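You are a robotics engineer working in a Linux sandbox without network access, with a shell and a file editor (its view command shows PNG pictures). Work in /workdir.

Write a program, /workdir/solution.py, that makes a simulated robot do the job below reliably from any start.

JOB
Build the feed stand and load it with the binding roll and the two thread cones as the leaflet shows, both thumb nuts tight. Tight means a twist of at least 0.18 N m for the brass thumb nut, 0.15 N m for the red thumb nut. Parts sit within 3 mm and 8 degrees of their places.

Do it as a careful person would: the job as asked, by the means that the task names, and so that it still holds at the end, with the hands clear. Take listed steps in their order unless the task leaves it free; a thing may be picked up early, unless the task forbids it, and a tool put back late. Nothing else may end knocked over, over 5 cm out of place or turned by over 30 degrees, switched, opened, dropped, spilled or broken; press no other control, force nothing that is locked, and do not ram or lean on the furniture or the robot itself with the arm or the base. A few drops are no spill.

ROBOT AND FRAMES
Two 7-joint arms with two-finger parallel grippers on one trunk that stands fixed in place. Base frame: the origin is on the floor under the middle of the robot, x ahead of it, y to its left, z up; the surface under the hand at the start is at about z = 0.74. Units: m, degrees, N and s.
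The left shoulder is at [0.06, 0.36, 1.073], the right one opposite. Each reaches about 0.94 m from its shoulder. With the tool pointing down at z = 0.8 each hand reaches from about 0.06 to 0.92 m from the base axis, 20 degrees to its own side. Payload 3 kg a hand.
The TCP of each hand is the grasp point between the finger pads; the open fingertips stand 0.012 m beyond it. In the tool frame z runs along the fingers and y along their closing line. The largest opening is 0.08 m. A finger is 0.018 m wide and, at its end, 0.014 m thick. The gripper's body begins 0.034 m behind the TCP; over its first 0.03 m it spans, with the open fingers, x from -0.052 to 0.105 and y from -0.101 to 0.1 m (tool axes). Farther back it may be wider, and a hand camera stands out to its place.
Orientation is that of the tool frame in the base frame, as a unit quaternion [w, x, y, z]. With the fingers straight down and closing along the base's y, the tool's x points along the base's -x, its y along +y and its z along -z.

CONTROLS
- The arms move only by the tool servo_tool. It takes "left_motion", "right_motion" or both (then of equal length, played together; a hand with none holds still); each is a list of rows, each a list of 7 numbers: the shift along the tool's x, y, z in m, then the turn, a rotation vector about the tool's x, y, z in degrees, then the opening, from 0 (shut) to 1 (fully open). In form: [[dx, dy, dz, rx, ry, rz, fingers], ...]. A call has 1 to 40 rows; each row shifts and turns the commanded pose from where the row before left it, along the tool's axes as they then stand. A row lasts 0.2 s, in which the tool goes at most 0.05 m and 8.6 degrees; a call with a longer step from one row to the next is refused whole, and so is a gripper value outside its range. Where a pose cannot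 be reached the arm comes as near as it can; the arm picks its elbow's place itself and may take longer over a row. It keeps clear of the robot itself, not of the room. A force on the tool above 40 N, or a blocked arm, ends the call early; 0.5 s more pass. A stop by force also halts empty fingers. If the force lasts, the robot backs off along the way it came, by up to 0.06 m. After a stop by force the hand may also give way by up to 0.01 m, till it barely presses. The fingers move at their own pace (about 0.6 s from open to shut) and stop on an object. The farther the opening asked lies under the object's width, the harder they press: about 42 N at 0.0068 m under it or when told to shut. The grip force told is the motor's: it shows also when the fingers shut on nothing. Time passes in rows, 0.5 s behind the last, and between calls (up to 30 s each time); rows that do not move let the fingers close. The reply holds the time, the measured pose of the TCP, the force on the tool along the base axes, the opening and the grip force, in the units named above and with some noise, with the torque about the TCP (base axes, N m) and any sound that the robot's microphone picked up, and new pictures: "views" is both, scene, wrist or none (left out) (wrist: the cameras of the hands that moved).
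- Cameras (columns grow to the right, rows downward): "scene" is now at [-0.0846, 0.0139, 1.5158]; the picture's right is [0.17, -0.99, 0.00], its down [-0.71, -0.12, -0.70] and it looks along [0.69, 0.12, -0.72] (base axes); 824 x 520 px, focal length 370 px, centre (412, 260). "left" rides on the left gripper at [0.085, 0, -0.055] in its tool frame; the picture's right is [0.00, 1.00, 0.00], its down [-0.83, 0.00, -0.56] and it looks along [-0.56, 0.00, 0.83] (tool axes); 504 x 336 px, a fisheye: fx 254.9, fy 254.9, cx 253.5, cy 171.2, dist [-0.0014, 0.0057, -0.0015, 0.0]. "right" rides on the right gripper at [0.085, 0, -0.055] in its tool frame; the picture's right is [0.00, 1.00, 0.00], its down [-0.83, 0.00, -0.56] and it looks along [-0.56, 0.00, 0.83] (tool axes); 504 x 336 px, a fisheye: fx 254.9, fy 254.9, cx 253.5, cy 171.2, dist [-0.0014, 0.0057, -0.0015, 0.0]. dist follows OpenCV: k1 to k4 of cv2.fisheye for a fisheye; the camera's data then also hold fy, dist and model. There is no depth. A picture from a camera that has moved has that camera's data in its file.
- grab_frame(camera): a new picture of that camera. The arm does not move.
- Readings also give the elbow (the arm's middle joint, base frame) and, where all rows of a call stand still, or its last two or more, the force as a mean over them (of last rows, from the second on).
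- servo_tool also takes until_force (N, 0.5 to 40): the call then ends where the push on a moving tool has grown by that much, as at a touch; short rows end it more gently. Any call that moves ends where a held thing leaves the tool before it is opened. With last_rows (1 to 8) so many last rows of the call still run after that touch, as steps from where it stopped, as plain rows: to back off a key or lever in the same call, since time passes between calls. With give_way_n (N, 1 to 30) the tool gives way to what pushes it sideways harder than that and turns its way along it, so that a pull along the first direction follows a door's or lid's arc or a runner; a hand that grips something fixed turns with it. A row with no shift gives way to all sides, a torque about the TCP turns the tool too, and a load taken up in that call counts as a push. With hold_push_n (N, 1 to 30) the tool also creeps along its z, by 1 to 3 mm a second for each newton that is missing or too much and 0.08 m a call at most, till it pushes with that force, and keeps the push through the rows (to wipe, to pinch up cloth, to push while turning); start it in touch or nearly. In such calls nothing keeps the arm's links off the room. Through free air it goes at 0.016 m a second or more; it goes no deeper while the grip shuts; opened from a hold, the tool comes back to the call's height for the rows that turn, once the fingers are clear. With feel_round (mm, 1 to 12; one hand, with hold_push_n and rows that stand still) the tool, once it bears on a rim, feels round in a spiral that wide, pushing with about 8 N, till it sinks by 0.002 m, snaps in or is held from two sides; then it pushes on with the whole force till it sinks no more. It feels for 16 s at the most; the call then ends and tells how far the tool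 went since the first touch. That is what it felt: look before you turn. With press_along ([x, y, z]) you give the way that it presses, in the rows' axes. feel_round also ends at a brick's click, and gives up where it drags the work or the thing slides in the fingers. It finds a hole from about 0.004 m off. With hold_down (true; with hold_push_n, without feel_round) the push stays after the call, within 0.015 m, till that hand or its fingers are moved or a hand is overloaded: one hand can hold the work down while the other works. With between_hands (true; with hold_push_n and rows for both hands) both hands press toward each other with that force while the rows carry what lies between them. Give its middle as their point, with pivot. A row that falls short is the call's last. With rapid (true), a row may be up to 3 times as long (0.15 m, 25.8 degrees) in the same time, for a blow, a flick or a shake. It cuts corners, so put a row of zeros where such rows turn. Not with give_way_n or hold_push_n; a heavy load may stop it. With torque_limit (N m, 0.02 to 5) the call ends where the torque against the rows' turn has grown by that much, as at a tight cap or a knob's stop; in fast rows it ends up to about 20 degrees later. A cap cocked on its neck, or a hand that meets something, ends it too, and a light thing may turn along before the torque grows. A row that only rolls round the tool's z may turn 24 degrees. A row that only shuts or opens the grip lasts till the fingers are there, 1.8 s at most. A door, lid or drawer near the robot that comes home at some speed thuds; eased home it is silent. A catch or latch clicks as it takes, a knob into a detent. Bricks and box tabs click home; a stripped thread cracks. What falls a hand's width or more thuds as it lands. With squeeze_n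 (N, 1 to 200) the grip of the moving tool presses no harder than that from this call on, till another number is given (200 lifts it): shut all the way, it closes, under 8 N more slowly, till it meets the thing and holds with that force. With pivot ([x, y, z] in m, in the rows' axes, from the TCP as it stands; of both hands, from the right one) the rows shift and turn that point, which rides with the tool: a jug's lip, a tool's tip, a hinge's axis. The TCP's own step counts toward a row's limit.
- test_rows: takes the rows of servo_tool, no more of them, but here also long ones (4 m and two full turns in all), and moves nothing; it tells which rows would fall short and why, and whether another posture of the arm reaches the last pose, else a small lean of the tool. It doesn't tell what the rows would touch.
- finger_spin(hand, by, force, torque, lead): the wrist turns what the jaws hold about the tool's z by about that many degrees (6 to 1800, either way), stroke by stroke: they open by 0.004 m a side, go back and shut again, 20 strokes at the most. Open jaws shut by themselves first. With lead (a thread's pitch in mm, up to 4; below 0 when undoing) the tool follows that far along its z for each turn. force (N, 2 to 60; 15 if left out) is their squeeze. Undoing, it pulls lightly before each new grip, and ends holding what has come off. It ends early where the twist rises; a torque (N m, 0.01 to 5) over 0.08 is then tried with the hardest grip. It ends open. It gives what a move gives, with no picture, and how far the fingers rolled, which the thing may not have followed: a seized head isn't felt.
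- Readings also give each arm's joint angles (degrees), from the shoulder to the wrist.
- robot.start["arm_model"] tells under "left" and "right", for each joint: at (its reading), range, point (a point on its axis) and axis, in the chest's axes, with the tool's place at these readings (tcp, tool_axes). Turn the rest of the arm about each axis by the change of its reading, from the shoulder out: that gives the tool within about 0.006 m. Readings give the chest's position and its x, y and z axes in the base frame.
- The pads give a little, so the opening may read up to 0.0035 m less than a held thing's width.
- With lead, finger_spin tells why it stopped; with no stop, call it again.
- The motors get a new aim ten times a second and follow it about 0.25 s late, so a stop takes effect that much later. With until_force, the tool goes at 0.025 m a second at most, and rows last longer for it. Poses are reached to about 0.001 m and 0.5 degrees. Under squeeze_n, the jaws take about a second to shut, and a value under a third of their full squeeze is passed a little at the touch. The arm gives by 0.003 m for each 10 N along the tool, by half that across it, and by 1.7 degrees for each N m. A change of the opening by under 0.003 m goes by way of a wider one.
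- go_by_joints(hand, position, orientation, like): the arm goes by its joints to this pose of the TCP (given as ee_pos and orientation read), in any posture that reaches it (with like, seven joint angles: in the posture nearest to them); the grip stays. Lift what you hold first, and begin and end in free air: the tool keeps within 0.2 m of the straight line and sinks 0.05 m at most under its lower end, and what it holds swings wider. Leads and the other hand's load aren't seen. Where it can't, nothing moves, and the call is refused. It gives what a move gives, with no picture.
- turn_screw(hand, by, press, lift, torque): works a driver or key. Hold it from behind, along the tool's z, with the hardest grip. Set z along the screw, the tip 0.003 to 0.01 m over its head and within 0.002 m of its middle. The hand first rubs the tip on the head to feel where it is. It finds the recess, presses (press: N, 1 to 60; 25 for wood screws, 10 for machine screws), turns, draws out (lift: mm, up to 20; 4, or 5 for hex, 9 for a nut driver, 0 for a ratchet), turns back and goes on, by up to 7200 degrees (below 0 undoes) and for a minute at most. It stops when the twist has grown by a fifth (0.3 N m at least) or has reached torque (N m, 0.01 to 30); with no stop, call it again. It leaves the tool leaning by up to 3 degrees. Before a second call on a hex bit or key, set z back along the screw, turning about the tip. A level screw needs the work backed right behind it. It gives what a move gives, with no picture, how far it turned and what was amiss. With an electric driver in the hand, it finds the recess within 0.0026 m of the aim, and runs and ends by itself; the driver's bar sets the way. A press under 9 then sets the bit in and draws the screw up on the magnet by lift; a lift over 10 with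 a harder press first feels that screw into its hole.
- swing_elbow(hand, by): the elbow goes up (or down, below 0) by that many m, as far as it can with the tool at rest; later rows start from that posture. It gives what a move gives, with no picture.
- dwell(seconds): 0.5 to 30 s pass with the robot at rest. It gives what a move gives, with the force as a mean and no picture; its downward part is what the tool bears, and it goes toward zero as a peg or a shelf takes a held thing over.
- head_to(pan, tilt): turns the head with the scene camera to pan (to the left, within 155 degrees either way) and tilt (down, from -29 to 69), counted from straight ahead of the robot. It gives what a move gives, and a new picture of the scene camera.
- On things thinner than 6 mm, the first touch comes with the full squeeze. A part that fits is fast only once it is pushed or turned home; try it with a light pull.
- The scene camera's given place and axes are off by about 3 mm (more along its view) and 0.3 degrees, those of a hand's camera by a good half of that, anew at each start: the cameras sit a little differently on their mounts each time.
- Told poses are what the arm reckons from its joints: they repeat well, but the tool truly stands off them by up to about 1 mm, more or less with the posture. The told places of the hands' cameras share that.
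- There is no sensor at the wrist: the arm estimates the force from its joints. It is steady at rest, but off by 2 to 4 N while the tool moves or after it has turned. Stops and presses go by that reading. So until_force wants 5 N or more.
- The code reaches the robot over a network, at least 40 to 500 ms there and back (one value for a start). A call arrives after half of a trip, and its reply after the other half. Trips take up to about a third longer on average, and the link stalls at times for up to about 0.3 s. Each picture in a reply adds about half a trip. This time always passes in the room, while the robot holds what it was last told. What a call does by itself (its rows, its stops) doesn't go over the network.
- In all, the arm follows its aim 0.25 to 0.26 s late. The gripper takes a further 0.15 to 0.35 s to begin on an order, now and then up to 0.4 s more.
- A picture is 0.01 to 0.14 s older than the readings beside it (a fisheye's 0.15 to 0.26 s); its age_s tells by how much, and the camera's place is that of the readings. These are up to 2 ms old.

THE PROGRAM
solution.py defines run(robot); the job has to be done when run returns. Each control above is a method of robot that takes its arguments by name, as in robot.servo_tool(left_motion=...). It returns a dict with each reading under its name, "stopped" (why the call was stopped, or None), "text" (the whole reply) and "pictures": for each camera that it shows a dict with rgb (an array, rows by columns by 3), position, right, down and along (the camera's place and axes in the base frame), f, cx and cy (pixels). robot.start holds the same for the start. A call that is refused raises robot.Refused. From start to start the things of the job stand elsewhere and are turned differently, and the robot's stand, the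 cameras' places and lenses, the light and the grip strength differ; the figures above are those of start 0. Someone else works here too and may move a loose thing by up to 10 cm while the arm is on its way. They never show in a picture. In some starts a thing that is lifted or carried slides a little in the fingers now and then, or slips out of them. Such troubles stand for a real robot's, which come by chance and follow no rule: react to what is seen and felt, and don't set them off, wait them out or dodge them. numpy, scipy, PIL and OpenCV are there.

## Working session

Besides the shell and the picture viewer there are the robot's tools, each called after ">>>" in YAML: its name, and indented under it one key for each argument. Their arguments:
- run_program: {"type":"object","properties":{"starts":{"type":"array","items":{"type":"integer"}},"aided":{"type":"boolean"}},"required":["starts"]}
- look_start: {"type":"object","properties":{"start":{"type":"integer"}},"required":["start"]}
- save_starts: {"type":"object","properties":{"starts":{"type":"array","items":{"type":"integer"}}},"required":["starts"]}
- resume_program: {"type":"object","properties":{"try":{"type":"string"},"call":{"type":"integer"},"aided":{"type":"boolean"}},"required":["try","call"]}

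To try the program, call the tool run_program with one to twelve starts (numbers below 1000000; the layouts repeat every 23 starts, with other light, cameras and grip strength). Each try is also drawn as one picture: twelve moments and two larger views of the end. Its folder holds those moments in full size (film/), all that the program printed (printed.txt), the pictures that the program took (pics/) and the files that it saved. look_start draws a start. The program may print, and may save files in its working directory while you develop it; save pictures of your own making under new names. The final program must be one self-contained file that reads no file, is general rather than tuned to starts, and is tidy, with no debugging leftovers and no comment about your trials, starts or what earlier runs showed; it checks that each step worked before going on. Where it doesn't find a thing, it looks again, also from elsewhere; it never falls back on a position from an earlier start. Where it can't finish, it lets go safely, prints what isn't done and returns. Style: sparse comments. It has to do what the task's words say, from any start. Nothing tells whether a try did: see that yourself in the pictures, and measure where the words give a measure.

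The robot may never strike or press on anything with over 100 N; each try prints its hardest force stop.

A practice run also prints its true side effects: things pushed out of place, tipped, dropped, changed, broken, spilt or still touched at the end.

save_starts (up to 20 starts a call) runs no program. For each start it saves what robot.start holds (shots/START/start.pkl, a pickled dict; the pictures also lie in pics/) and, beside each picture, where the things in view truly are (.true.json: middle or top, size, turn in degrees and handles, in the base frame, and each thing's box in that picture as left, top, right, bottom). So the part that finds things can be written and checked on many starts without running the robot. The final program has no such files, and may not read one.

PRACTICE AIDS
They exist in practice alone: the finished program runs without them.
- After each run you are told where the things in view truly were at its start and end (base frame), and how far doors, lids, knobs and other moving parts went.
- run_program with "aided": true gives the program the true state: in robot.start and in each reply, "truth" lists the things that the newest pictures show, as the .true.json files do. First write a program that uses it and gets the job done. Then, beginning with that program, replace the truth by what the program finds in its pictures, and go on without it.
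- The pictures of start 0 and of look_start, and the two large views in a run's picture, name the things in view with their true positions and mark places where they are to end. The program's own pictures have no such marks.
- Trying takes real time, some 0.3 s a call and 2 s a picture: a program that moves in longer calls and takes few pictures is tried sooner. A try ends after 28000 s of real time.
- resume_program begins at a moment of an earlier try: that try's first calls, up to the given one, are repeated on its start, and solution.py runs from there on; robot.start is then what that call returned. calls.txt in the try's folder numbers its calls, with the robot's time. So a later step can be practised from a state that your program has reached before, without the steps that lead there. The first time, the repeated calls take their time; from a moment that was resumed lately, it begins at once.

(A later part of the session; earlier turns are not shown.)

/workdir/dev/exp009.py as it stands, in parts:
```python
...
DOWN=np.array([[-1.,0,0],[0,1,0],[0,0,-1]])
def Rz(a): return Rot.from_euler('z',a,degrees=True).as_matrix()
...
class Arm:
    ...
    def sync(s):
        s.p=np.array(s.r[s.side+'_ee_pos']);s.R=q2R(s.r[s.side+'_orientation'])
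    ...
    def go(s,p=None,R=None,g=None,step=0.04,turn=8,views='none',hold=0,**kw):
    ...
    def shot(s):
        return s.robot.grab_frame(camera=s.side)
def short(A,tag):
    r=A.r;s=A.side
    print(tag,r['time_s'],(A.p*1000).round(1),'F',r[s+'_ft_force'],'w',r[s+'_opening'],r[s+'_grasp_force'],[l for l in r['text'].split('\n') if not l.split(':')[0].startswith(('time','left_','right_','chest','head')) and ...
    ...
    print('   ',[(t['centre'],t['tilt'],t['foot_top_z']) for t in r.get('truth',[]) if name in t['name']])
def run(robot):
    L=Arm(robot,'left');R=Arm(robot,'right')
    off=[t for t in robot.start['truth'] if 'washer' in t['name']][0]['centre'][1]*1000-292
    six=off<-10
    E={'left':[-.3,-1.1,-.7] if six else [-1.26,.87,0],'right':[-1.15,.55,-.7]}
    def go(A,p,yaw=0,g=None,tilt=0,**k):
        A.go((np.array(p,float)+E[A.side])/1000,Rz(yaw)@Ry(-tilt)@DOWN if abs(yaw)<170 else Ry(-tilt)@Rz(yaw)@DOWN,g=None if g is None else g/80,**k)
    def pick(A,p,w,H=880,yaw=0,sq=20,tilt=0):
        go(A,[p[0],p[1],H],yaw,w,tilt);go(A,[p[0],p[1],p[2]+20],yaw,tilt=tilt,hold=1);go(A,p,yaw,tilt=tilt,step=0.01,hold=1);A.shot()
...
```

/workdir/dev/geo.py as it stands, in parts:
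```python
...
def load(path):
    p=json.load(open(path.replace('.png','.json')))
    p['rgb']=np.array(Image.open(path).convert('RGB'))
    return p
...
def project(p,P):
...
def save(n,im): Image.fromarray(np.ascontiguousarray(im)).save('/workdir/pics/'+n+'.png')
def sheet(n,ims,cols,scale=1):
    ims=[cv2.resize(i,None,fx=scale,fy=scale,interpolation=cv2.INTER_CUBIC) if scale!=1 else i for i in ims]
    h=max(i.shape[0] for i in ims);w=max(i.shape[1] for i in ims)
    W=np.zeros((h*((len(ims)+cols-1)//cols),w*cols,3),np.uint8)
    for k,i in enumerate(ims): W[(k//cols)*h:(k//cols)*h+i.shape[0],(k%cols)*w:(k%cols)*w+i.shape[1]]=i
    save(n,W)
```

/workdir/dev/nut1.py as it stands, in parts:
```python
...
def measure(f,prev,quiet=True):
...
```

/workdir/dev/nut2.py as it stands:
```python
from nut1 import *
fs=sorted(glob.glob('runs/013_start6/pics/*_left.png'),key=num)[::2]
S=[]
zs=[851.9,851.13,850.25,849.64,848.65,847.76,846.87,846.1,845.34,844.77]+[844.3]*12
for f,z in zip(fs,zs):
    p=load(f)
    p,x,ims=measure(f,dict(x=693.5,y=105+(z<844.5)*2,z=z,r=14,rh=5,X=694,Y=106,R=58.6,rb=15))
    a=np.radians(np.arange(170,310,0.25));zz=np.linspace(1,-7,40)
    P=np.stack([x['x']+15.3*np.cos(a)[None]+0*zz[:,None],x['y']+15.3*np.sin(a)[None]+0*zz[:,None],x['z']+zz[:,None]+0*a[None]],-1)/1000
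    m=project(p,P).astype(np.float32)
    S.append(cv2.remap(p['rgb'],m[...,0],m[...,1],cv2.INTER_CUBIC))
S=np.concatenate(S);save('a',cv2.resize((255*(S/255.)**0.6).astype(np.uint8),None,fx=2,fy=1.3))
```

View /workdir/pics/a.png

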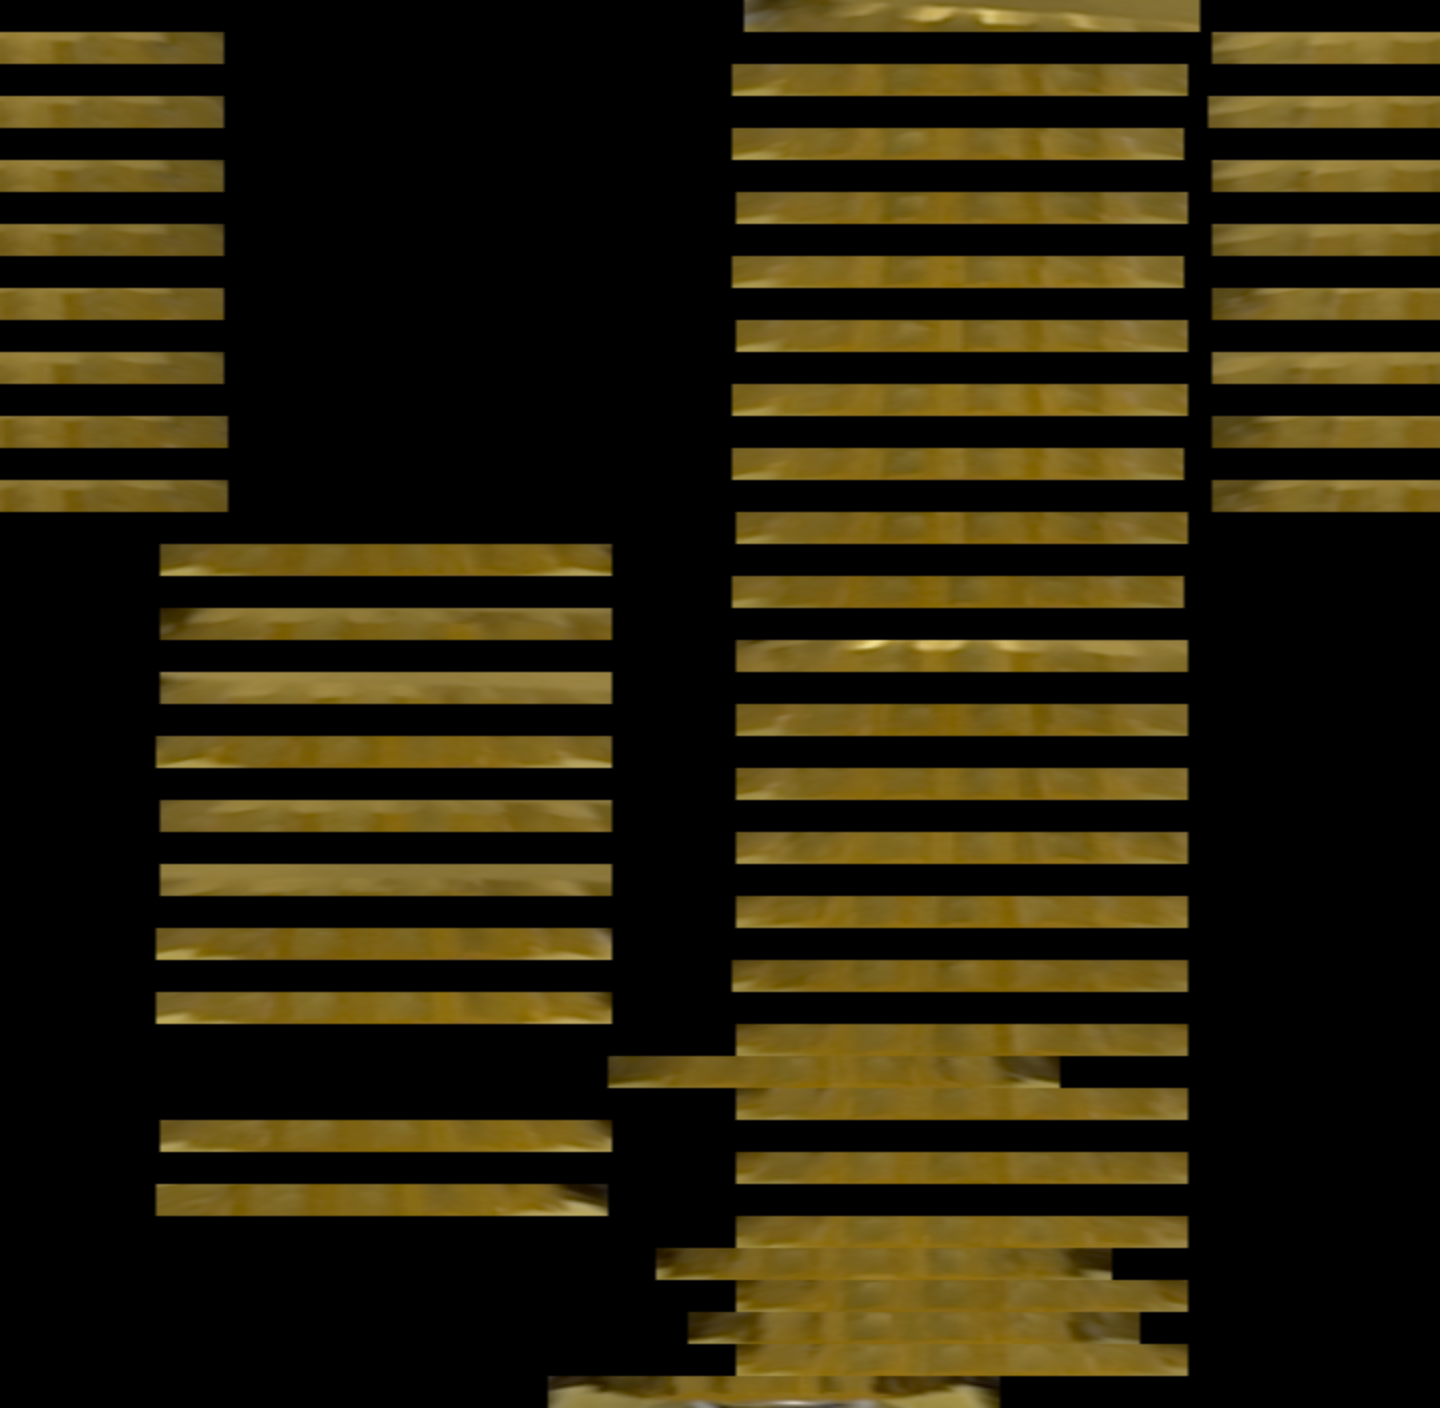

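```bash
cd /workdir; python dev/nut2.py
```

```text
(no output)
```

View /workdir/pics/a.png

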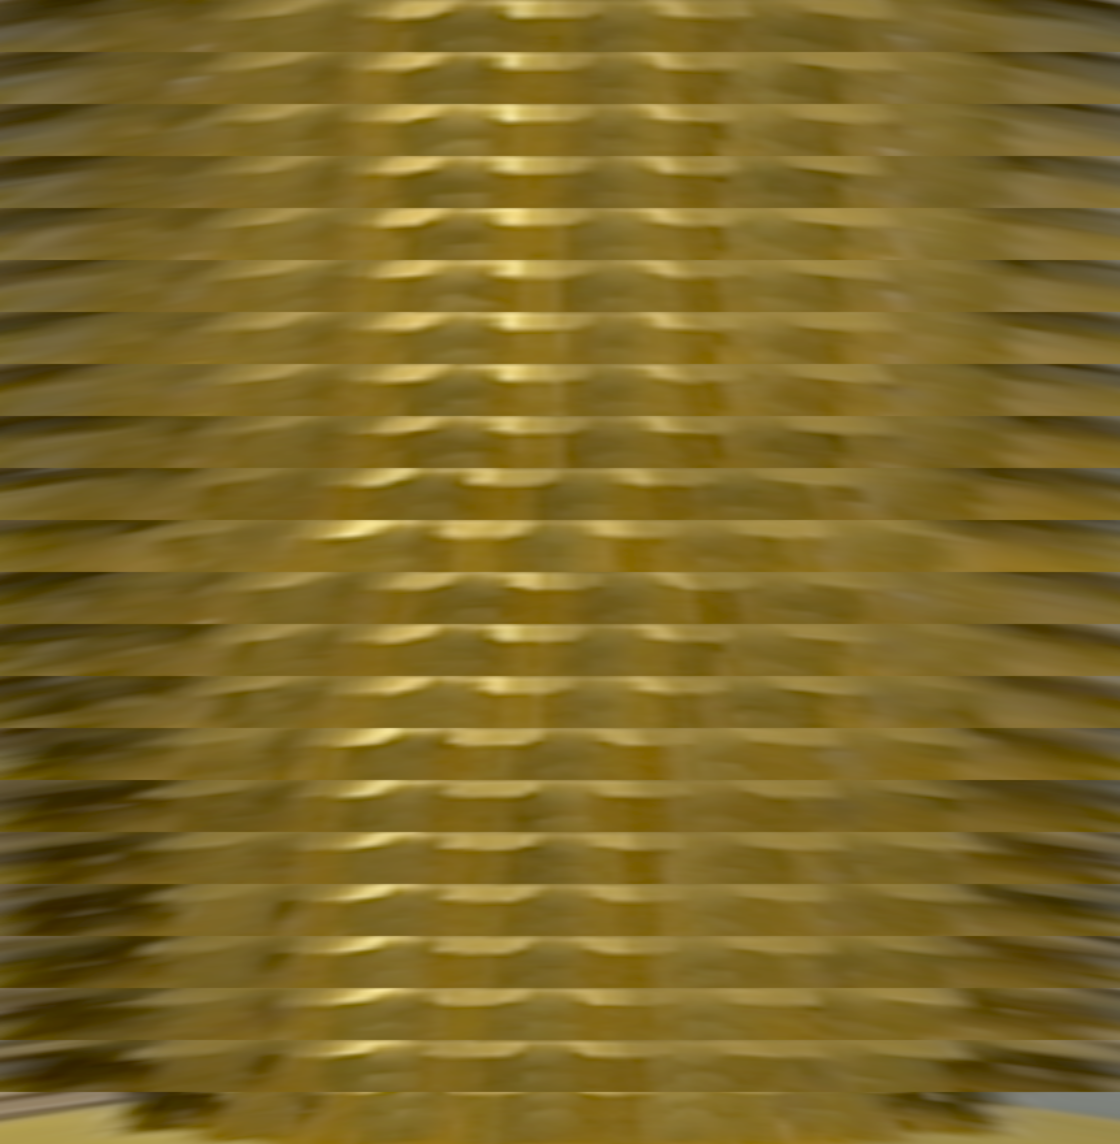

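```bash
cd /workdir; python - <<'E'
src=open('dev/exp009.py').read()
head=src[:src.index('def run(robot):')]
open('solution.py','w').write(head+'''
def trial(robot,L,c,sq,lim,rate):
    L.go(c,Rz(20)@DOWN,g=0.6,hold=2);L.go(c+[0,0,0.002],Rz(20)@DOWN);L.go(c,Rz(20)@DOWN,hold=1)
    L.go(g=0,squeeze_n=sq,hold=5);R0=L.R;m0=L.r['left_moment'][2]
    n=int(30/rate)
    L.r=robot.servo_tool(left_motion=[[0,0,0,0,0,rate,0]]*n,torque_limit=lim,views='none');L.sync()
    a=Rot.from_matrix(R0.T@L.R).as_rotvec(degrees=True)[2]
    s=[l for l in L.r['text'].split('\\n') if not l.startswith(('time','left_','right_','chest','head','stopped'))and 'joints allow' not in l]
    print('  sq',sq,'lim',lim,'rate',rate,'turned %.1f'%a,bool(L.r['stopped']),'m',m0,L.r['left_moment'][2],s)
    L.go(g=0.6,hold=3)
def run(robot):
    L=Arm(robot,'left')
    c=np.array([0.695,0.1098,0.8514]);tot=0
    L.go(g=0.6,hold=3)
    for k in range(10):
        L.go(c,Rz(-20)@DOWN);L.go(c,Rz(60)@DOWN,hold=2)
        L.go(g=0,squeeze_n=12,hold=4)
        L.r=robot.servo_tool(left_motion=[[0,0,0,0,0,24,0]]*10+[[0]*7]*2,views='none',torque_limit=0.5);L.sync();tot+=240
        short(L,'%d'%tot)
        L.go(g=0.6,hold=3);L.go(c,Rz(-100)@DOWN)
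        c[2]=max(0.8440,c[2]-0.00125*2/3)
        if k==6:
            for lim in (0.1,0.15,0.2,0.3): trial(robot,L,c,200,lim,2)
    L.shot()
    for sq in (10,20,200):
        for lim in (0.1,0.2,0.3,0.4,0.5,0.7,1.0):
            trial(robot,L,c,sq,lim,2)
        L.shot()
''')
E
```

```text
(no output)
```

>>> resume_program:
  try: "009_start6"
  call: 117
  aided: false

```text
start 6: the program ran to its end; ended at 623 s after 215 calls; force stops 0; side effects: none; picture: runs/014_start6/film.png
truly, at the start (base frame, m): red felt washer middle [0.72, 0.242, 0.763], turned -90.0 degrees; white reel flange middle [0.753, 0.429, 0.759], turned 36.0 degrees; small binding roll middle [0.82, 0.248, 0.764], turned -90.0 degrees; yellow reel flange middle [0.59, 0.363, 0.76], turned 87.0 degrees; brake spring middle [0.653, 0.272, 0.769], turned -90.0 degrees; green guide roller middle [0.593, 0.245, 0.776], turned -90.0 degrees; spool pin middle [0.593, -0.205, 0.794], turned -90.0 degrees; spool plate middle [0.835, -0.218, 0.765], turned -90.0 degrees; orange foam pad middle [0.747, -0.218, 0.765], turned -90.0 degrees; cone holder middle [0.829, -0.005, 0.772], turned 48.0 degrees; small black thread cone middle [0.63, -0.427, 0.797], turned -50.0 degrees; spool pin middle [0.593, -0.257, 0.794], turned -90.0 degrees; spool plate middle [0.835, -0.306, 0.765], turned -90.0 degrees; orange foam pad middle [0.747, -0.306, 0.765], turned -90.0 degrees; cone holder middle [0.861, -0.466, 0.76], turned -137.0 degrees; small red thread cone middle [0.675, -0.239, 0.797], turned -82.0 degrees
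truly, at the end (base frame, m): white reel flange middle [0.694, 0.11, 0.775], turned 38.0 degrees; small binding roll middle [0.695, 0.111, 0.783], turned -93.0 degrees; yellow reel flange middle [0.695, 0.11, 0.804], turned 87.0 degrees; brake spring middle [0.695, 0.109, 0.821], turned -92.0 degrees; green guide roller middle [0.639, 0.04, 0.779], turned -99.0 degrees; spool pin middle [0.593, -0.205, 0.794], turned -90.0 degrees; spool plate middle [0.835, -0.218, 0.765], turned -90.0 degrees; orange foam pad middle [0.747, -0.218, 0.765], turned -90.0 degrees; cone holder middle [0.829, -0.005, 0.772], turned 48.0 degrees; small black thread cone middle [0.63, -0.427, 0.797], turned -50.0 degrees; spool pin middle [0.593, -0.257, 0.794], turned -90.0 degrees; spool plate middle [0.835, -0.306, 0.765], turned -90.0 degrees; orange foam pad middle [0.747, -0.306, 0.765], turned -90.0 degrees; cone holder middle [0.861, -0.466, 0.76], turned -137.0 degrees; small red thread cone middle [0.675, -0.239, 0.797], turned -82.0 degrees; square mast middle [0.845, -0.388, 0.842], turned -90.0 degrees
240 167.1 [695.4 109.7 851. ] F [-2.0, 6.7, 0.8] w 0.0308 11.2 []
480 184.2 [694.5 109.6 849.5] F [-4.0, 3.0, 2.1] w 0.0308 11.3 []
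720 201.3 [695.2 109.6 848.7] F [3.3, 1.9, 2.7] w 0.0308 10.3 []
960 219.4 [694.4 109.8 848.9] F [2.8, 3.9, 3.6] w 0.0308 11.6 []
1200 238.0 [695.  109.7 847.8] F [1.5, 3.8, 2.2] w 0.0308 11.1 []
1440 256.5 [695.1 109.8 846.9] F [1.4, 3.2, 1.5] w 0.0308 10.9 []
1680 274.1 [693.8 109.6 845.5] F [-1.0, 0.7, 3.5] w 0.0308 11.2 []
  sq 200 lim 0.1 rate 2 turned 1.7 True m -0.15 0.12 []
  sq 200 lim 0.15 rate 2 turned 11.8 True m -0.11 0.0 []
  sq 200 lim 0.2 rate 2 turned 12.9 True m 0.02 0.05 []
  sq 200 lim 0.3 rate 2 turned 29.6 False m 0.15 -0.09 []
1920 333.9 [694.8 109.8 845.4] F [0.2, 3.3, 2.6] w 0.0311 10.4 []
2160 351.7 [694.8 109.5 845.3] F [-0.9, 3.7, 2.1] w 0.0317 13.3 []
2400 368.5 [695.3 110.  843.9] F [3.2, 3.8, 3.7] w 0.0308 10.2 []
  sq 10 lim 0.1 rate 2 turned 1.3 True m -0.14 -0.06 []
  sq 10 lim 0.2 rate 2 turned 29.8 False m -0.02 0.01 []
  sq 10 lim 0.3 rate 2 turned 29.6 False m 0.19 0.14 []
  sq 10 lim 0.4 rate 2 turned 30.2 False m 0.18 -0.24 []
  sq 10 lim 0.5 rate 2 turned 29.6 False m -0.12 0.11 []
  sq 10 lim 0.7 rate 2 turned 29.6 False m -0.14 0.1 []
  sq 10 lim 1.0 rate 2 turned 29.8 False m 0.04 0.36 []
  sq 20 lim 0.1 rate 2 turned 0.5 True m 0.29 -0.13 []
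  sq 20 lim 0.2 rate 2 turned 19.5 True m -0.17 0.16 []
  sq 20 lim 0.3 rate 2 turned 4.3 True m 0.02 0.04 []
  sq 20 lim 0.4 rate 2 turned 27.5 True m -0.05 0.15 []
  sq 20 lim 0.5 rate 2 turned 19.5 True m -0.04 0.21 []
  sq 20 lim 0.7 rate 2 turned 29.8 False m 0.21 0.34 []
  sq 20 lim 1.0 rate 2 turned 29.8 False m 0.25 -0.09 []
  sq 200 lim 0.1 rate 2 turned 0.1 True m -0.17 -0.12 []
  sq 200 lim 0.2 rate 2 turned 0.2 True m 0.17 -0.24 []
  sq 200 lim 0.3 rate 2 turned 1.3 True m -0.15 0.0 []
  sq 200 lim 0.4 rate 2 turned 1.1 True m 0.3 -0.28 []
  sq 200 lim 0.5 rate 2 turned 29.6 False m 0.15 0.14 []
  sq 200 lim 0.7 rate 2 turned 25.5 True m -0.14 0.0 []
  sq 200 lim 1.0 rate 2 turned 29.1 False m 0.2 0.29 []
```

```bash
cd /workdir; cut -c1-200 runs/014_start6/printed.txt
```

```text
240 167.1 [695.4 109.7 851. ] F [-2.0, 6.7, 0.8] w 0.0308 11.2 []
480 184.2 [694.5 109.6 849.5] F [-4.0, 3.0, 2.1] w 0.0308 11.3 []
720 201.3 [695.2 109.6 848.7] F [3.3, 1.9, 2.7] w 0.0308 10.3 []
960 219.4 [694.4 109.8 848.9] F [2.8, 3.9, 3.6] w 0.0308 11.6 []
1200 238.0 [695.  109.7 847.8] F [1.5, 3.8, 2.2] w 0.0308 11.1 []
1440 256.5 [695.1 109.8 846.9] F [1.4, 3.2, 1.5] w 0.0308 10.9 []
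1680 274.1 [693.8 109.6 845.5] F [-1.0, 0.7, 3.5] w 0.0308 11.2 []
  sq 200 lim 0.1 rate 2 turned 1.7 True m -0.15 0.12 []
  sq 200 lim 0.15 rate 2 turned 11.8 True m -0.11 0.0 []
  sq 200 lim 0.2 rate 2 turned 12.9 True m 0.02 0.05 []
  sq 200 lim 0.3 rate 2 turned 29.6 False m 0.15 -0.09 []
1920 333.9 [694.8 109.8 845.4] F [0.2, 3.3, 2.6] w 0.0311 10.4 []
2160 351.7 [694.8 109.5 845.3] F [-0.9, 3.7, 2.1] w 0.0317 13.3 []
2400 368.5 [695.3 110.  843.9] F [3.2, 3.8, 3.7] w 0.0308 10.2 []
  sq 10 lim 0.1 rate 2 turned 1.3 True m -0.14 -0.06 []
  sq 10 lim 0.2 rate 2 turned 29.8 False m -0.02 0.01 []
  sq 10 lim 0.3 rate 2 turned 29.6 False m 0.19 0.14 []
  sq 10 lim 0.4 rate 2 turned 30.2 False m 0.18 -0.24 []
  sq 10 lim 0.5 rate 2 turned 29.6 False m -0.12 0.11 []
  sq 10 lim 0.7 rate 2 turned 29.6 False m -0.14 0.1 []
  sq 10 lim 1.0 rate 2 turned 29.8 False m 0.04 0.36 []
  sq 20 lim 0.1 rate 2 turned 0.5 True m 0.29 -0.13 []
  sq 20 lim 0.2 rate 2 turned 19.5 True m -0.17 0.16 []
  sq 20 lim 0.3 rate 2 turned 4.3 True m 0.02 0.04 []
  sq 20 lim 0.4 rate 2 turned 27.5 True m -0.05 0.15 []
  sq 20 lim 0.5 rate 2 turned 19.5 True m -0.04 0.21 []
  sq 20 lim 0.7 rate 2 turned 29.8 False m 0.21 0.34 []
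  sq 20 lim 1.0 rate 2 turned 29.8 False m 0.25 -0.09 []
  sq 200 lim 0.1 rate 2 turned 0.1 True m -0.17 -0.12 []
  sq 200 lim 0.2 rate 2 turned 0.2 True m 0.17 -0.24 []
  sq 200 lim 0.3 rate 2 turned 1.3 True m -0.15 0.0 []
  sq 200 lim 0.4 rate 2 turned 1.1 True m 0.3 -0.28 []
  sq 200 lim 0.5 rate 2 turned 29.6 False m 0.15 0.14 []
  sq 200 lim 0.7 rate 2 turned 25.5 True m -0.14 0.0 []
  sq 200 lim 1.0 rate 2 turned 29.1 False m 0.2 0.29 []
```

```bash
cd /workdir
grep -n "grab_frame" runs/014_start6/calls.txt | tail -5; python - <<'E'
src=open('dev/exp009.py').read()
head=src[:src.index('def run(robot):')]
open('solution.py','w').write(head+'''
def look(L,c):
    L.go(g=0.6,hold=3);L.go(c,Rz(0)@DOWN);L.go(c+[0,0,0.003],Rz(60)@DOWN);L.go(c,Rz(60)@DOWN,hold=2);L.shot()
def run(robot):
    L=Arm(robot,'left')
    c=np.array([0.695,0.1098,0.8514]);tot=0
    L.go(g=0.6,hold=3)
    for k in range(10):
        L.go(c,Rz(-20)@DOWN);L.go(c,Rz(60)@DOWN,hold=2)
        L.go(g=0,squeeze_n=4,hold=6)
        L.r=robot.servo_tool(left_motion=[[0,0,0,0,0,24,0]]*10+[[0]*7]*2,views='none');L.sync();tot+=240
        L.go(g=0.6,hold=3);L.go(c,Rz(-100)@DOWN)
        c[2]=max(0.8440,c[2]-0.00125*2/3)
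        if k>=7: look(L,c)
    for sq in (4,4,7,10,14,18,24,30,200,200,200):
        L.go(g=0,squeeze_n=sq,hold=6)
        L.r=robot.servo_tool(left_motion=[[0,0,0,0,0,5,0]]*14,views='none');L.sync();short(L,'sq %d'%sq)
        look(L,c)
    for sq in (10,20,200):
        L.go(c+[0,0,0.004],Rz(60)@DOWN,hold=2);L.go(g=0,squeeze_n=sq,hold=6);f=[L.r['left_ft_force'][2]]
        for i in range(5):
            L.r=robot.servo_tool(left_motion=[[0,0,0.002,0,0,0,0]],views='none');f.append((round(L.r['left_ee_pos'][2]*1000,1),L.r['left_ft_force'][2]))
        print(sq,L.r['left_grasp_force'],f);L.sync();look(L,c)
''')
E
```

```text
116:116 152.9 s grab_frame
203:203 373.6 s grab_frame
246:246 466.1 s grab_frame
289:289 550.2 s grab_frame
332:332 622.7 s grab_frame
```

>>> resume_program:
  try: "009_start6"
  call: 117
  aided: false

```text
start 6: the program ran to its end; ended at 567 s after 189 calls; force stops 0; side effects: none; picture: runs/015_start6/film.png
truly, at the start (base frame, m): red felt washer middle [0.72, 0.242, 0.763], turned -90.0 degrees; white reel flange middle [0.753, 0.429, 0.759], turned 36.0 degrees; small binding roll middle [0.82, 0.248, 0.764], turned -90.0 degrees; yellow reel flange middle [0.59, 0.363, 0.76], turned 87.0 degrees; brake spring middle [0.653, 0.272, 0.769], turned -90.0 degrees; green guide roller middle [0.593, 0.245, 0.776], turned -90.0 degrees; spool pin middle [0.593, -0.205, 0.794], turned -90.0 degrees; spool plate middle [0.835, -0.218, 0.765], turned -90.0 degrees; orange foam pad middle [0.747, -0.218, 0.765], turned -90.0 degrees; cone holder middle [0.829, -0.005, 0.772], turned 48.0 degrees; small black thread cone middle [0.63, -0.427, 0.797], turned -50.0 degrees; spool pin middle [0.593, -0.257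, 0.794], turned -90.0 degrees; spool plate middle [0.835, -0.306, 0.765], turned -90.0 degrees; orange foam pad middle [0.747, -0.306, 0.765], turned -90.0 degrees; cone holder middle [0.861, -0.466, 0.76], turned -137.0 degrees; small red thread cone middle [0.675, -0.239, 0.797], turned -82.0 degrees
truly, at the end (base frame, m): white reel flange middle [0.695, 0.11, 0.775], turned 38.0 degrees; small binding roll middle [0.695, 0.111, 0.783], turned -93.0 degrees; yellow reel flange middle [0.695, 0.11, 0.804], turned 86.0 degrees; brake spring middle [0.695, 0.109, 0.821], turned -92.0 degrees; green guide roller middle [0.639, 0.04, 0.779], turned -99.0 degrees; spool pin middle [0.593, -0.205, 0.794], turned -90.0 degrees; spool plate middle [0.835, -0.218, 0.765], turned -90.0 degrees; orange foam pad middle [0.747, -0.218, 0.765], turned -90.0 degrees; cone holder middle [0.829, -0.005, 0.772], turned 48.0 degrees; small black thread cone middle [0.63, -0.427, 0.797], turned -50.0 degrees; spool pin middle [0.593, -0.257, 0.794], turned -90.0 degrees; spool plate middle [0.835, -0.306, 0.765], turned -90.0 degrees; orange foam pad middle [0.747, -0.306, 0.765], turned -90.0 degrees; cone holder middle [0.861, -0.466, 0.76], turned -137.0 degrees; small red thread cone middle [0.675, -0.239, 0.797], turned -82.0 degrees; square mast middle [0.845, -0.388, 0.842], turned -90.0 degrees
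sq 4 370.3 [694.2 110.1 844.2] F [-1.6, 2.2, 1.4] w 0.032 5.4 []
sq 4 384.5 [695.  109.9 843.4] F [0.2, -2.4, 1.1] w 0.032 5.7 []
sq 7 399.4 [695.4 109.8 844.1] F [0.3, -1.8, 0.8] w 0.0317 8.3 []
sq 10 413.2 [695.7 109.7 843.6] F [-0.7, -5.0, 0.3] w 0.0317 11.9 []
sq 14 427.1 [695.6 109.9 843.4] F [0.9, -5.5, 0.0] w 0.0317 14.8 []
sq 18 440.9 [695.3 109.9 844.3] F [-1.0, -0.6, 0.8] w 0.0317 18.6 []
sq 24 454.1 [694.9 110.  844.1] F [0.3, -5.2, 0.0] w 0.0315 23.2 []
sq 30 467.7 [694.7 110.1 843.8] F [-1.0, -2.2, 1.3] w 0.0315 31.8 []
sq 200 480.7 [695.4 110.  844.5] F [-0.5, -2.1, 0.8] w 0.0311 38.0 []
sq 200 493.6 [694.9 110.  843.9] F [0.1, -1.7, 0.4] w 0.0311 38.2 []
sq 200 506.7 [695.2 109.9 844.4] F [-0.3, -1.7, 1.6] w 0.0308 37.6 []
10 11.7 [-0.9, (848.0, 3.2), (847.9, 7.6), (845.7, 7.3), (843.3, 7.7), (842.1, 9.1)]
20 19.1 [-0.1, (849.0, 2.5), (848.9, 6.2), (848.2, 8.7), (846.4, 11.5), (844.6, 12.9)]
200 37.8 [-0.9, (847.9, 4.1), (847.9, 8.7), (847.8, 11.5), (847.8, 15.0), (847.7, 18.8)]
```

```bash
cd /workdir; cat > dev/nut2.py <<'E'
from nut1 import *
fs=sorted(glob.glob('runs/015_start6/pics/*_left.png'),key=num)[-17:]
S=[]
for k,f in enumerate(fs):
    p=load(f)
    p,x,ims=measure(f,dict(x=693.2,y=104.8,z=[845.3,844.5][k] if k<2 else 844.3,r=14,rh=5,X=694,Y=106,R=58.6,rb=15))
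    a=np.radians(np.arange(200,280,0.125));zz=np.linspace(1,-7,40)
    P=np.stack([x['x']+15.3*np.cos(a)[None]+0*zz[:,None],x['y']+15.3*np.sin(a)[None]+0*zz[:,None],x['z']+zz[:,None]+0*a[None]],-1)/1000
    m=project(p,P).astype(np.float32)
    s=cv2.remap(p['rgb'],m[...,0],m[...,1],cv2.INTER_CUBIC);S.append(s)
    g=s[22:36].astype(float);g=(g[...,0]/g[...,1]).mean(0);g-=g.mean()
    print(k,round(x['z'],2),np.round(np.degrees(np.angle((g*np.hanning(len(g))*np.exp(18j*a)).sum()))/18,1))
S=np.concatenate(S);save('a',cv2.resize((255*(S/255.)**0.6).astype(np.uint8),None,fx=1,fy=1))
E
python dev/nut2.py
```

```text
0 845.38 -2.9
1 844.55 1.7
2 844.54 -6.4
3 844.3 -6.3
4 844.46 -6.0
5 844.28 -6.2
6 844.5 -6.3
7 844.3 -6.4
8 844.55 -7.3
9 844.36 -7.4
10 844.33 8.6
11 844.35 3.8
12 844.24 2.4
13 844.25 1.4
14 844.39 2.7
15 844.41 1.6
16 844.15 2.5
```

```bash
cd /workdir
cat > solution.py <<'E'
import json
import numpy as np
from scipy.spatial.transform import Rotation as Rot
DOWN=np.diag([-1.,1,-1])
def rot(v): return Rot.from_rotvec(v,degrees=True).as_matrix()
def Rz(a): return rot([0,0,a])
class Arm:
    def __init__(s,robot,side):
        s.robot=robot;s.side=side;s.sign=1 if side=='left' else -1;s.sh=np.array([60,360*s.sign,1073.]);s.read(robot.start);s.g=80
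    def read(s,r):
        s.r=r;s.p=1000*np.array(r[s.side+'_ee_pos']);s.R=Rot.from_quat(r[s.side+'_orientation'],scalar_first=True).as_matrix()
    def az(s,p): return np.degrees(np.arctan2(p[1]-s.sh[1],p[0]-s.sh[0]))
    def split(s,p,R):
        ax=np.cross([0,0,-1],R[:,2]);n=np.linalg.norm(ax);t=ax/max(n,1e-9)*np.degrees(np.arctan2(n,-R[2,2]))
        M=rot(-t)@R@DOWN;mid=s.az(p)-45*s.sign
        return np.r_[p,t[:2],(np.degrees(np.arctan2(M[1,0],M[0,0]))-mid+180)%360-180+mid]
    def rows(s,p,R,step=45):
        a,b=s.split(s.p,s.R),s.split(p,R)
        n=int(max(1,np.ceil(np.linalg.norm((b-a)[:3])/step),np.ceil(np.linalg.norm((b-a)[3:])/8)))
        out=[];pc,Rc=s.p,s.R
        for q in np.linspace(a,b,n+1)[1:]:
            Rn=rot([q[3],q[4],0])@Rz(q[5])@DOWN
            out.append([*map(float,Rc.T@(q[:3]-pc)/1000),*map(float,Rot.from_matrix(Rc.T@Rn).as_rotvec(degrees=True)),s.g/80]);pc,Rc=q[:3],Rn
        return out
    def go(s,p,R):
        rows=s.rows(np.array(p,float),R)+[[0]*6+[s.g/80]]
        while rows:
            s.read(s.robot.servo_tool(**{s.side+'_motion':rows[:40]},views='none'));rows=rows[40:]
            if s.r['stopped']: print('STOP',s.side,p,s.r['stopped']);break
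        log.append((s.side,list(map(float,p)),s.p.round(1).tolist(),s.r[s.side+'_joint angles'],s.r[s.side+'_elbow']))
    def shot(s,tag):
        r=s.robot.grab_frame(camera=s.side);shots.append(dict(tag=tag,side=s.side,p=s.p.tolist(),R=s.R.tolist(),truth=r.get('truth'),position=list(map(float,r['pictures'][s.side]['position']))))
log=[];shots=[]
def run(robot):
    L=Arm(robot,'left');R=Arm(robot,'right')
    off=[t for t in robot.start['truth'] if 'washer' in t['name']][0]['centre'][1]*1000-292
    B=np.array([695,60+off,0])
    park=lambda A:A.go([430,380*A.sign,1100],Rz(0)@DOWN)
    park(R)
    for A in (L,R):
        s=A.sign
        for x,y,yaw in ((580,130,0),(580,380,0),(770,330,-90),(770,150,70)):
            A.go([x,B[1]+s*y,1020],Rz(s*yaw)@DOWN);A.shot('survey')
        for rel,z,dy in ((80,990,40),(80,905,40),(0,905,40),(-80,905,40),(-160,905,40)):
            p=B+[0,s*dy,z];A.go(p,Rz(A.az(p)+s*rel)@DOWN);A.shot('calib')
        for rel,z,dy in ((-50,865,100),(20,865,22)):
            p=B+[0,s*dy,z];A.go(p,Rz(A.az(p)+s*rel)@DOWN);A.shot('low')
        A.go(B+[0,s*100,1020],DOWN)
        if s>0:
            t=robot.test_rows(left_motion=A.rows(np.array([950,300,800.]),DOWN,step=200));log.append({k:v for k,v in t.items() if k!='truth'})
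            t=robot.test_rows(left_motion=A.rows(np.array([750,300,800.]),DOWN,step=200));log.append({k:v for k,v in t.items() if k!='truth'})
        park(A)
    json.dump(dict(shots=shots,log=log,start=robot.start['truth']),open('data.json','w'),default=str)
E
```

```text
(no output)
```

>>> run_program:
  starts: [23]
  aided: true

```text
start 23: the program ran to its end; ended at 79 s after 51 calls; force stops 0; side effects: none; picture: runs/016_start23/film.png
truly, at the start (base frame, m): red felt washer middle [0.72, 0.292, 0.763], turned -90.0 degrees; white reel flange middle [0.78, 0.45, 0.759], turned 119.0 degrees; small binding roll middle [0.82, 0.298, 0.764], turned -90.0 degrees; yellow reel flange middle [0.615, 0.489, 0.76], turned 170.0 degrees; brake spring middle [0.653, 0.322, 0.769], turned -90.0 degrees; green guide roller middle [0.593, 0.295, 0.776], turned -90.0 degrees; spool pin middle [0.593, -0.155, 0.794], turned -90.0 degrees; spool plate middle [0.835, -0.168, 0.765], turned -90.0 degrees; orange foam pad middle [0.747, -0.168, 0.765], turned -90.0 degrees; cone holder middle [0.838, -0.41, 0.755], turned -167.0 degrees; small black thread cone middle [0.921, -0.357, 0.785], turned -27.0 degrees; spool pin middle [0.593, -0.207, 0.794], turned -90.0 degrees; spool plate middle [0.835, -0.256, 0.765], turned -90.0 degrees; orange foam pad middle [0.747, -0.256, 0.765], turned -90.0 degrees; cone holder middle [0.819, -0.099, 0.772], turned 46.0 degrees; small red thread cone middle [0.665, -0.316, 0.797], turned 133.0 degrees
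truly, at the end (base frame, m): red felt washer middle [0.72, 0.292, 0.763], turned -90.0 degrees; white reel flange middle [0.78, 0.45, 0.759], turned 119.0 degrees; small binding roll middle [0.82, 0.298, 0.764], turned -90.0 degrees; yellow reel flange middle [0.615, 0.489, 0.76], turned 170.0 degrees; brake spring middle [0.653, 0.322, 0.769], turned -90.0 degrees; green guide roller middle [0.593, 0.295, 0.776], turned -90.0 degrees; spool pin middle [0.593, -0.155, 0.794], turned -90.0 degrees; spool plate middle [0.835, -0.168, 0.765], turned -90.0 degrees; orange foam pad middle [0.747, -0.168, 0.765], turned -90.0 degrees; cone holder middle [0.838, -0.41, 0.755], turned -167.0 degrees; small black thread cone middle [0.921, -0.357, 0.785], turned -27.0 degrees; spool pin middle [0.593, -0.207, 0.794], turned -90.0 degrees; spool plate middle [0.835, -0.256, 0.765], turned -90.0 degrees; orange foam pad middle [0.747, -0.256, 0.765], turned -90.0 degrees; cone holder middle [0.819, -0.099, 0.772], turned 46.0 degrees; small red thread cone middle [0.665, -0.316, 0.797], turned 133.0 degrees
```

```bash
cd /workdir; python - <<'E'
import json,sys,glob,pickle
sys.path.insert(0,'dev')
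from geo import *
d=json.load(open('runs/016_start23/data.json'))
for l in d['log']: print(str(l)[:900])
s=pickle.load(open('shots/0/start.pkl','rb'))
print([(j['at'],j['range']) for j in s['arm_model']['left']['joints']] if 'joints' in s['arm_model']['left'] else s['arm_model']['left'])
print(d['start'][0])
fs=sorted(glob.glob('runs/016_start23/pics/*.png'));fs=[f for f in fs if '/000_' not in f]
ims=[load(f)['rgb'][::-1,::-1] for f in fs]
sheet('a',ims[:4]+ims[11:15]+ims[4:8],4)
E
```

```text
['right', [430.0, -380.0, 1100.0], [429.5, -380.2, 1100.2], [-0.2, -33.2, -2.6, 146.4, -1.5, 66.7, -1.8], [-0.044, -0.3628, 1.383]]
['left', [580.0, 190.0, 1020.0], [579.8, 190.3, 1020.5], [11.2, 3.0, 7.0, 122.6, -0.5, 54.4, 18.4], [0.155, 0.331, 1.384]]
['left', [580.0, 440.0, 1020.0], [580.4, 439.7, 1019.7], [-2.4, -0.3, -6.3, 126.9, 0.0, 53.4, -8.7], [0.14, 0.3719, 1.3889]]
['left', [770.0, 390.0, 1020.0], [769.7, 389.9, 1019.2], [-5.6, 31.9, 4.3, 80.7, -2.7, 67.7, -91.1], [0.296, 0.3771, 1.2979]]
['left', [770.0, 210.0, 1020.0], [770.2, 210.0, 1020.6], [23.3, 35.7, -15.8, 75.8, 10.1, 69.4, 77.0], [0.2969, 0.2819, 1.2831]]
['left', [695.0, 100.0, 990.0], [694.2, 100.1, 990.3], [32.2, 28.6, -11.9, 91.1, 6.2, 60.9, 76.3], [0.257, 0.2561, 1.312]]
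['left', [695.0, 100.0, 905.0], [694.6, 99.9, 904.8], [32.8, 35.2, -12.4, 93.9, 9.0, 52.2, 74.7], [0.2778, 0.2412, 1.2849]]
['left', [695.0, 100.0, 905.0], [695.2, 99.7, 904.7], [20.6, 34.6, 2.0, 93.8, -1.4, 51.8, 0.9], [0.2909, 0.27, 1.2858]]
['left', [695.0, 100.0, 905.0], [695.0, 99.9, 904.7], [8.5, 35.5, 16.3, 94.3, -12.2, 51.6, -73.0], [0.302, 0.3, 1.2841]]
['left', [695.0, 100.0, 905.0], [694.9, 99.9, 904.4], [-3.1, 38.9, 30.6, 93.2, -22.9, 54.4, -146.9], [0.316, 0.3319, 1.2741]]
['left', [695.0, 160.0, 865.0], [695.0, 160.4, 865.2], [10.8, 35.0, 7.4, 100.2, -5.9, 45.2, -46.2], [0.302, 0.3029, 1.285]]
['left', [695.0, 82.0, 865.0], [695.1, 81.7, 865.4], [26.3, 39.2, -3.1, 92.4, 2.7, 48.5, 18.5], [0.2981, 0.247, 1.2661]]
['left', [695.0, 160.0, 1020.0], [694.5, 160.5, 1020.2], [22.1, 22.9, -5.3, 94.9, 2.1, 62.3, 15.9], [0.2469, 0.2929, 1.332]]
{'stopped': None, 'text': 'left hand would fall short: row 2 (row 2: the arm is stretched; short by 0.127 m and 0.0 degrees; no clear posture reaches the last pose from here)', 'left hand would fall short': 'row 2 (row 2: the arm is stretched; short by 0.127 m and 0.0 degrees; no clear posture reaches the last pose from here)', 'pictures': {}}
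{'stopped': None, 'text': 'every row is in reach', 'every row is in reach': '', 'pictures': {}}
['left', [430.0, 380.0, 1100.0], [429.7, 379.9, 1100.0], [12.7, -34.1, -13.9, 146.3, -8.5, 67.1, 4.2], [-0.044, 0.404, 1.3791]]
['right', [580.0, -70.0, 1020.0], [579.8, -69.6, 1019.4], [13.1, 11.4, 16.9, 112.2, -4.0, 56.9, 31.9], [0.1911, -0.305, 1.367]]
['right', [580.0, -320.0, 1020.0], [580.1, -320.2, 1020.5], [-0.9, -1.2, 5.3, 127.8, 0.1, 53.3, 4.3], [0.1361, -0.354, 1.391]]
['right', [770.0, -270.0, 1020.0], [769.8, -269.5, 1019.1], [-2.8, 33.6, 13.5, 78.9, -7.9, 68.7, -78.8], [0.3029, -0.353, 1.292]]
['right', [770.0, -90.0, 1020.0], [770.2, -90.4, 1019.3], [26.0, 44.6, -8.8, 59.9, 6.2, 76.0, 88.4], [0.317, -0.2479, 1.2408]]
['right', [695.0, 20.0, 990.0], [695.0, 20.5, 990.5], [33.5, 39.2, -3.8, 73.1, 2.8, 67.2, 78.5], [0.283, -0.219, 1.266]]
['right', [695.0, 20.0, 905.0], [695.0, 19.7, 903.9], [33.5, 44.8, -3.6, 76.5, 3.0, 59.0, 78.5], [0.297, -0.209, 1.2389]]
['right', [695.0, 20.0, 905.0], [695.3, 19.7, 905.5], [23.5, 45.0, 10.2, 76.5, -8.3, 59.2, 4.2], [0.312, -0.2349, 1.2389]]
['right', [695.0, 20.0, 905.0], [695.6, 19.8, 905.2], [14.3, 47.3, 23.4, 75.7, -19.7, 60.9, -70.1], [0.3269, -0.258, 1.2319]]
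['right', [695.0, 20.0, 905.0], [694.9, 19.8, 905.7], [6.1, 51.0, 36.0, 75.0, -30.5, 63.8, -145.7], [0.3411, -0.2809, 1.22]]
['right', [695.0, -40.0, 865.0], [694.8, -40.0, 865.7], [13.9, 43.5, 16.0, 86.6, -13.6, 51.9, -42.4], [0.322, -0.272, 1.2479]]
['right', [695.0, 38.0, 865.0], [694.9, 38.4, 863.9], [29.1, 50.2, 4.4, 73.0, -4.4, 57.1, 22.3], [0.315, -0.2109, 1.2119]]
['right', [695.0, -40.0, 1020.0], [694.1, -40.7, 1020.2], [25.1, 31.6, 2.2, 81.1, -1.4, 67.3, 27.7], [0.2722, -0.257, 1.299]]
['right', [430.0, -380.0, 1100.0], [430.2, -380.7, 1098.2], [8.4, -33.5, -10.4, 146.4, -6.1, 66.6, 2.2], [-0.0429, -0.39, 1.381]]
{'at': [6.66, -6.81, 6.59, 125.38, 0.89, 61.4, 12.8], 'range': [[-164.0, 164.0], [-99.0, 99.0], [-164.0, 164.0], [6.0, 174.0], [-164.0, 164.0], [-33.0, 179.0], [-209.0, 119.0]], 'point': [[0.06, 0.36, 0.0], [0.06, 0.36, 0.0], [0.0228, 0.3643, 0.3138], [0.1025, 0.3455, 0.3235], [0.4695, 0.2609, 0.212], [0.4695, 0.2609, 0.212], [0.5553, 0.2414, 0.105]], 'axis': [[0.0, 0.0, -1.0], [0.116, 0.9932, 0.0], [0.1178, -0.0138, -0.9929], [0.2285, 0.9735, 0.0136], [-0.8561, 0.1943, 0.4788], [0.2213, 0.9752, 0.0], [0.0001, 0.0, 1.0]], 'slides': [False, False, False, False, False, False, False], 'tcp': [0.5553, 0.2414, 0.005], 'tool_axes': [[-1.0, -0.0002, 0.0001], [-0.0002, 1.0, 0.0], [-0.0001, 0.0, -1.0]]}
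{'name': 'red felt washer', 'centre': [0.72, 0.292, 0.763], 'size': [0.05, 0.05, 0.004], 'yaw': -90.0, 'tilt': 0, 'foot_top_z': [0.761, 0.765]}
```

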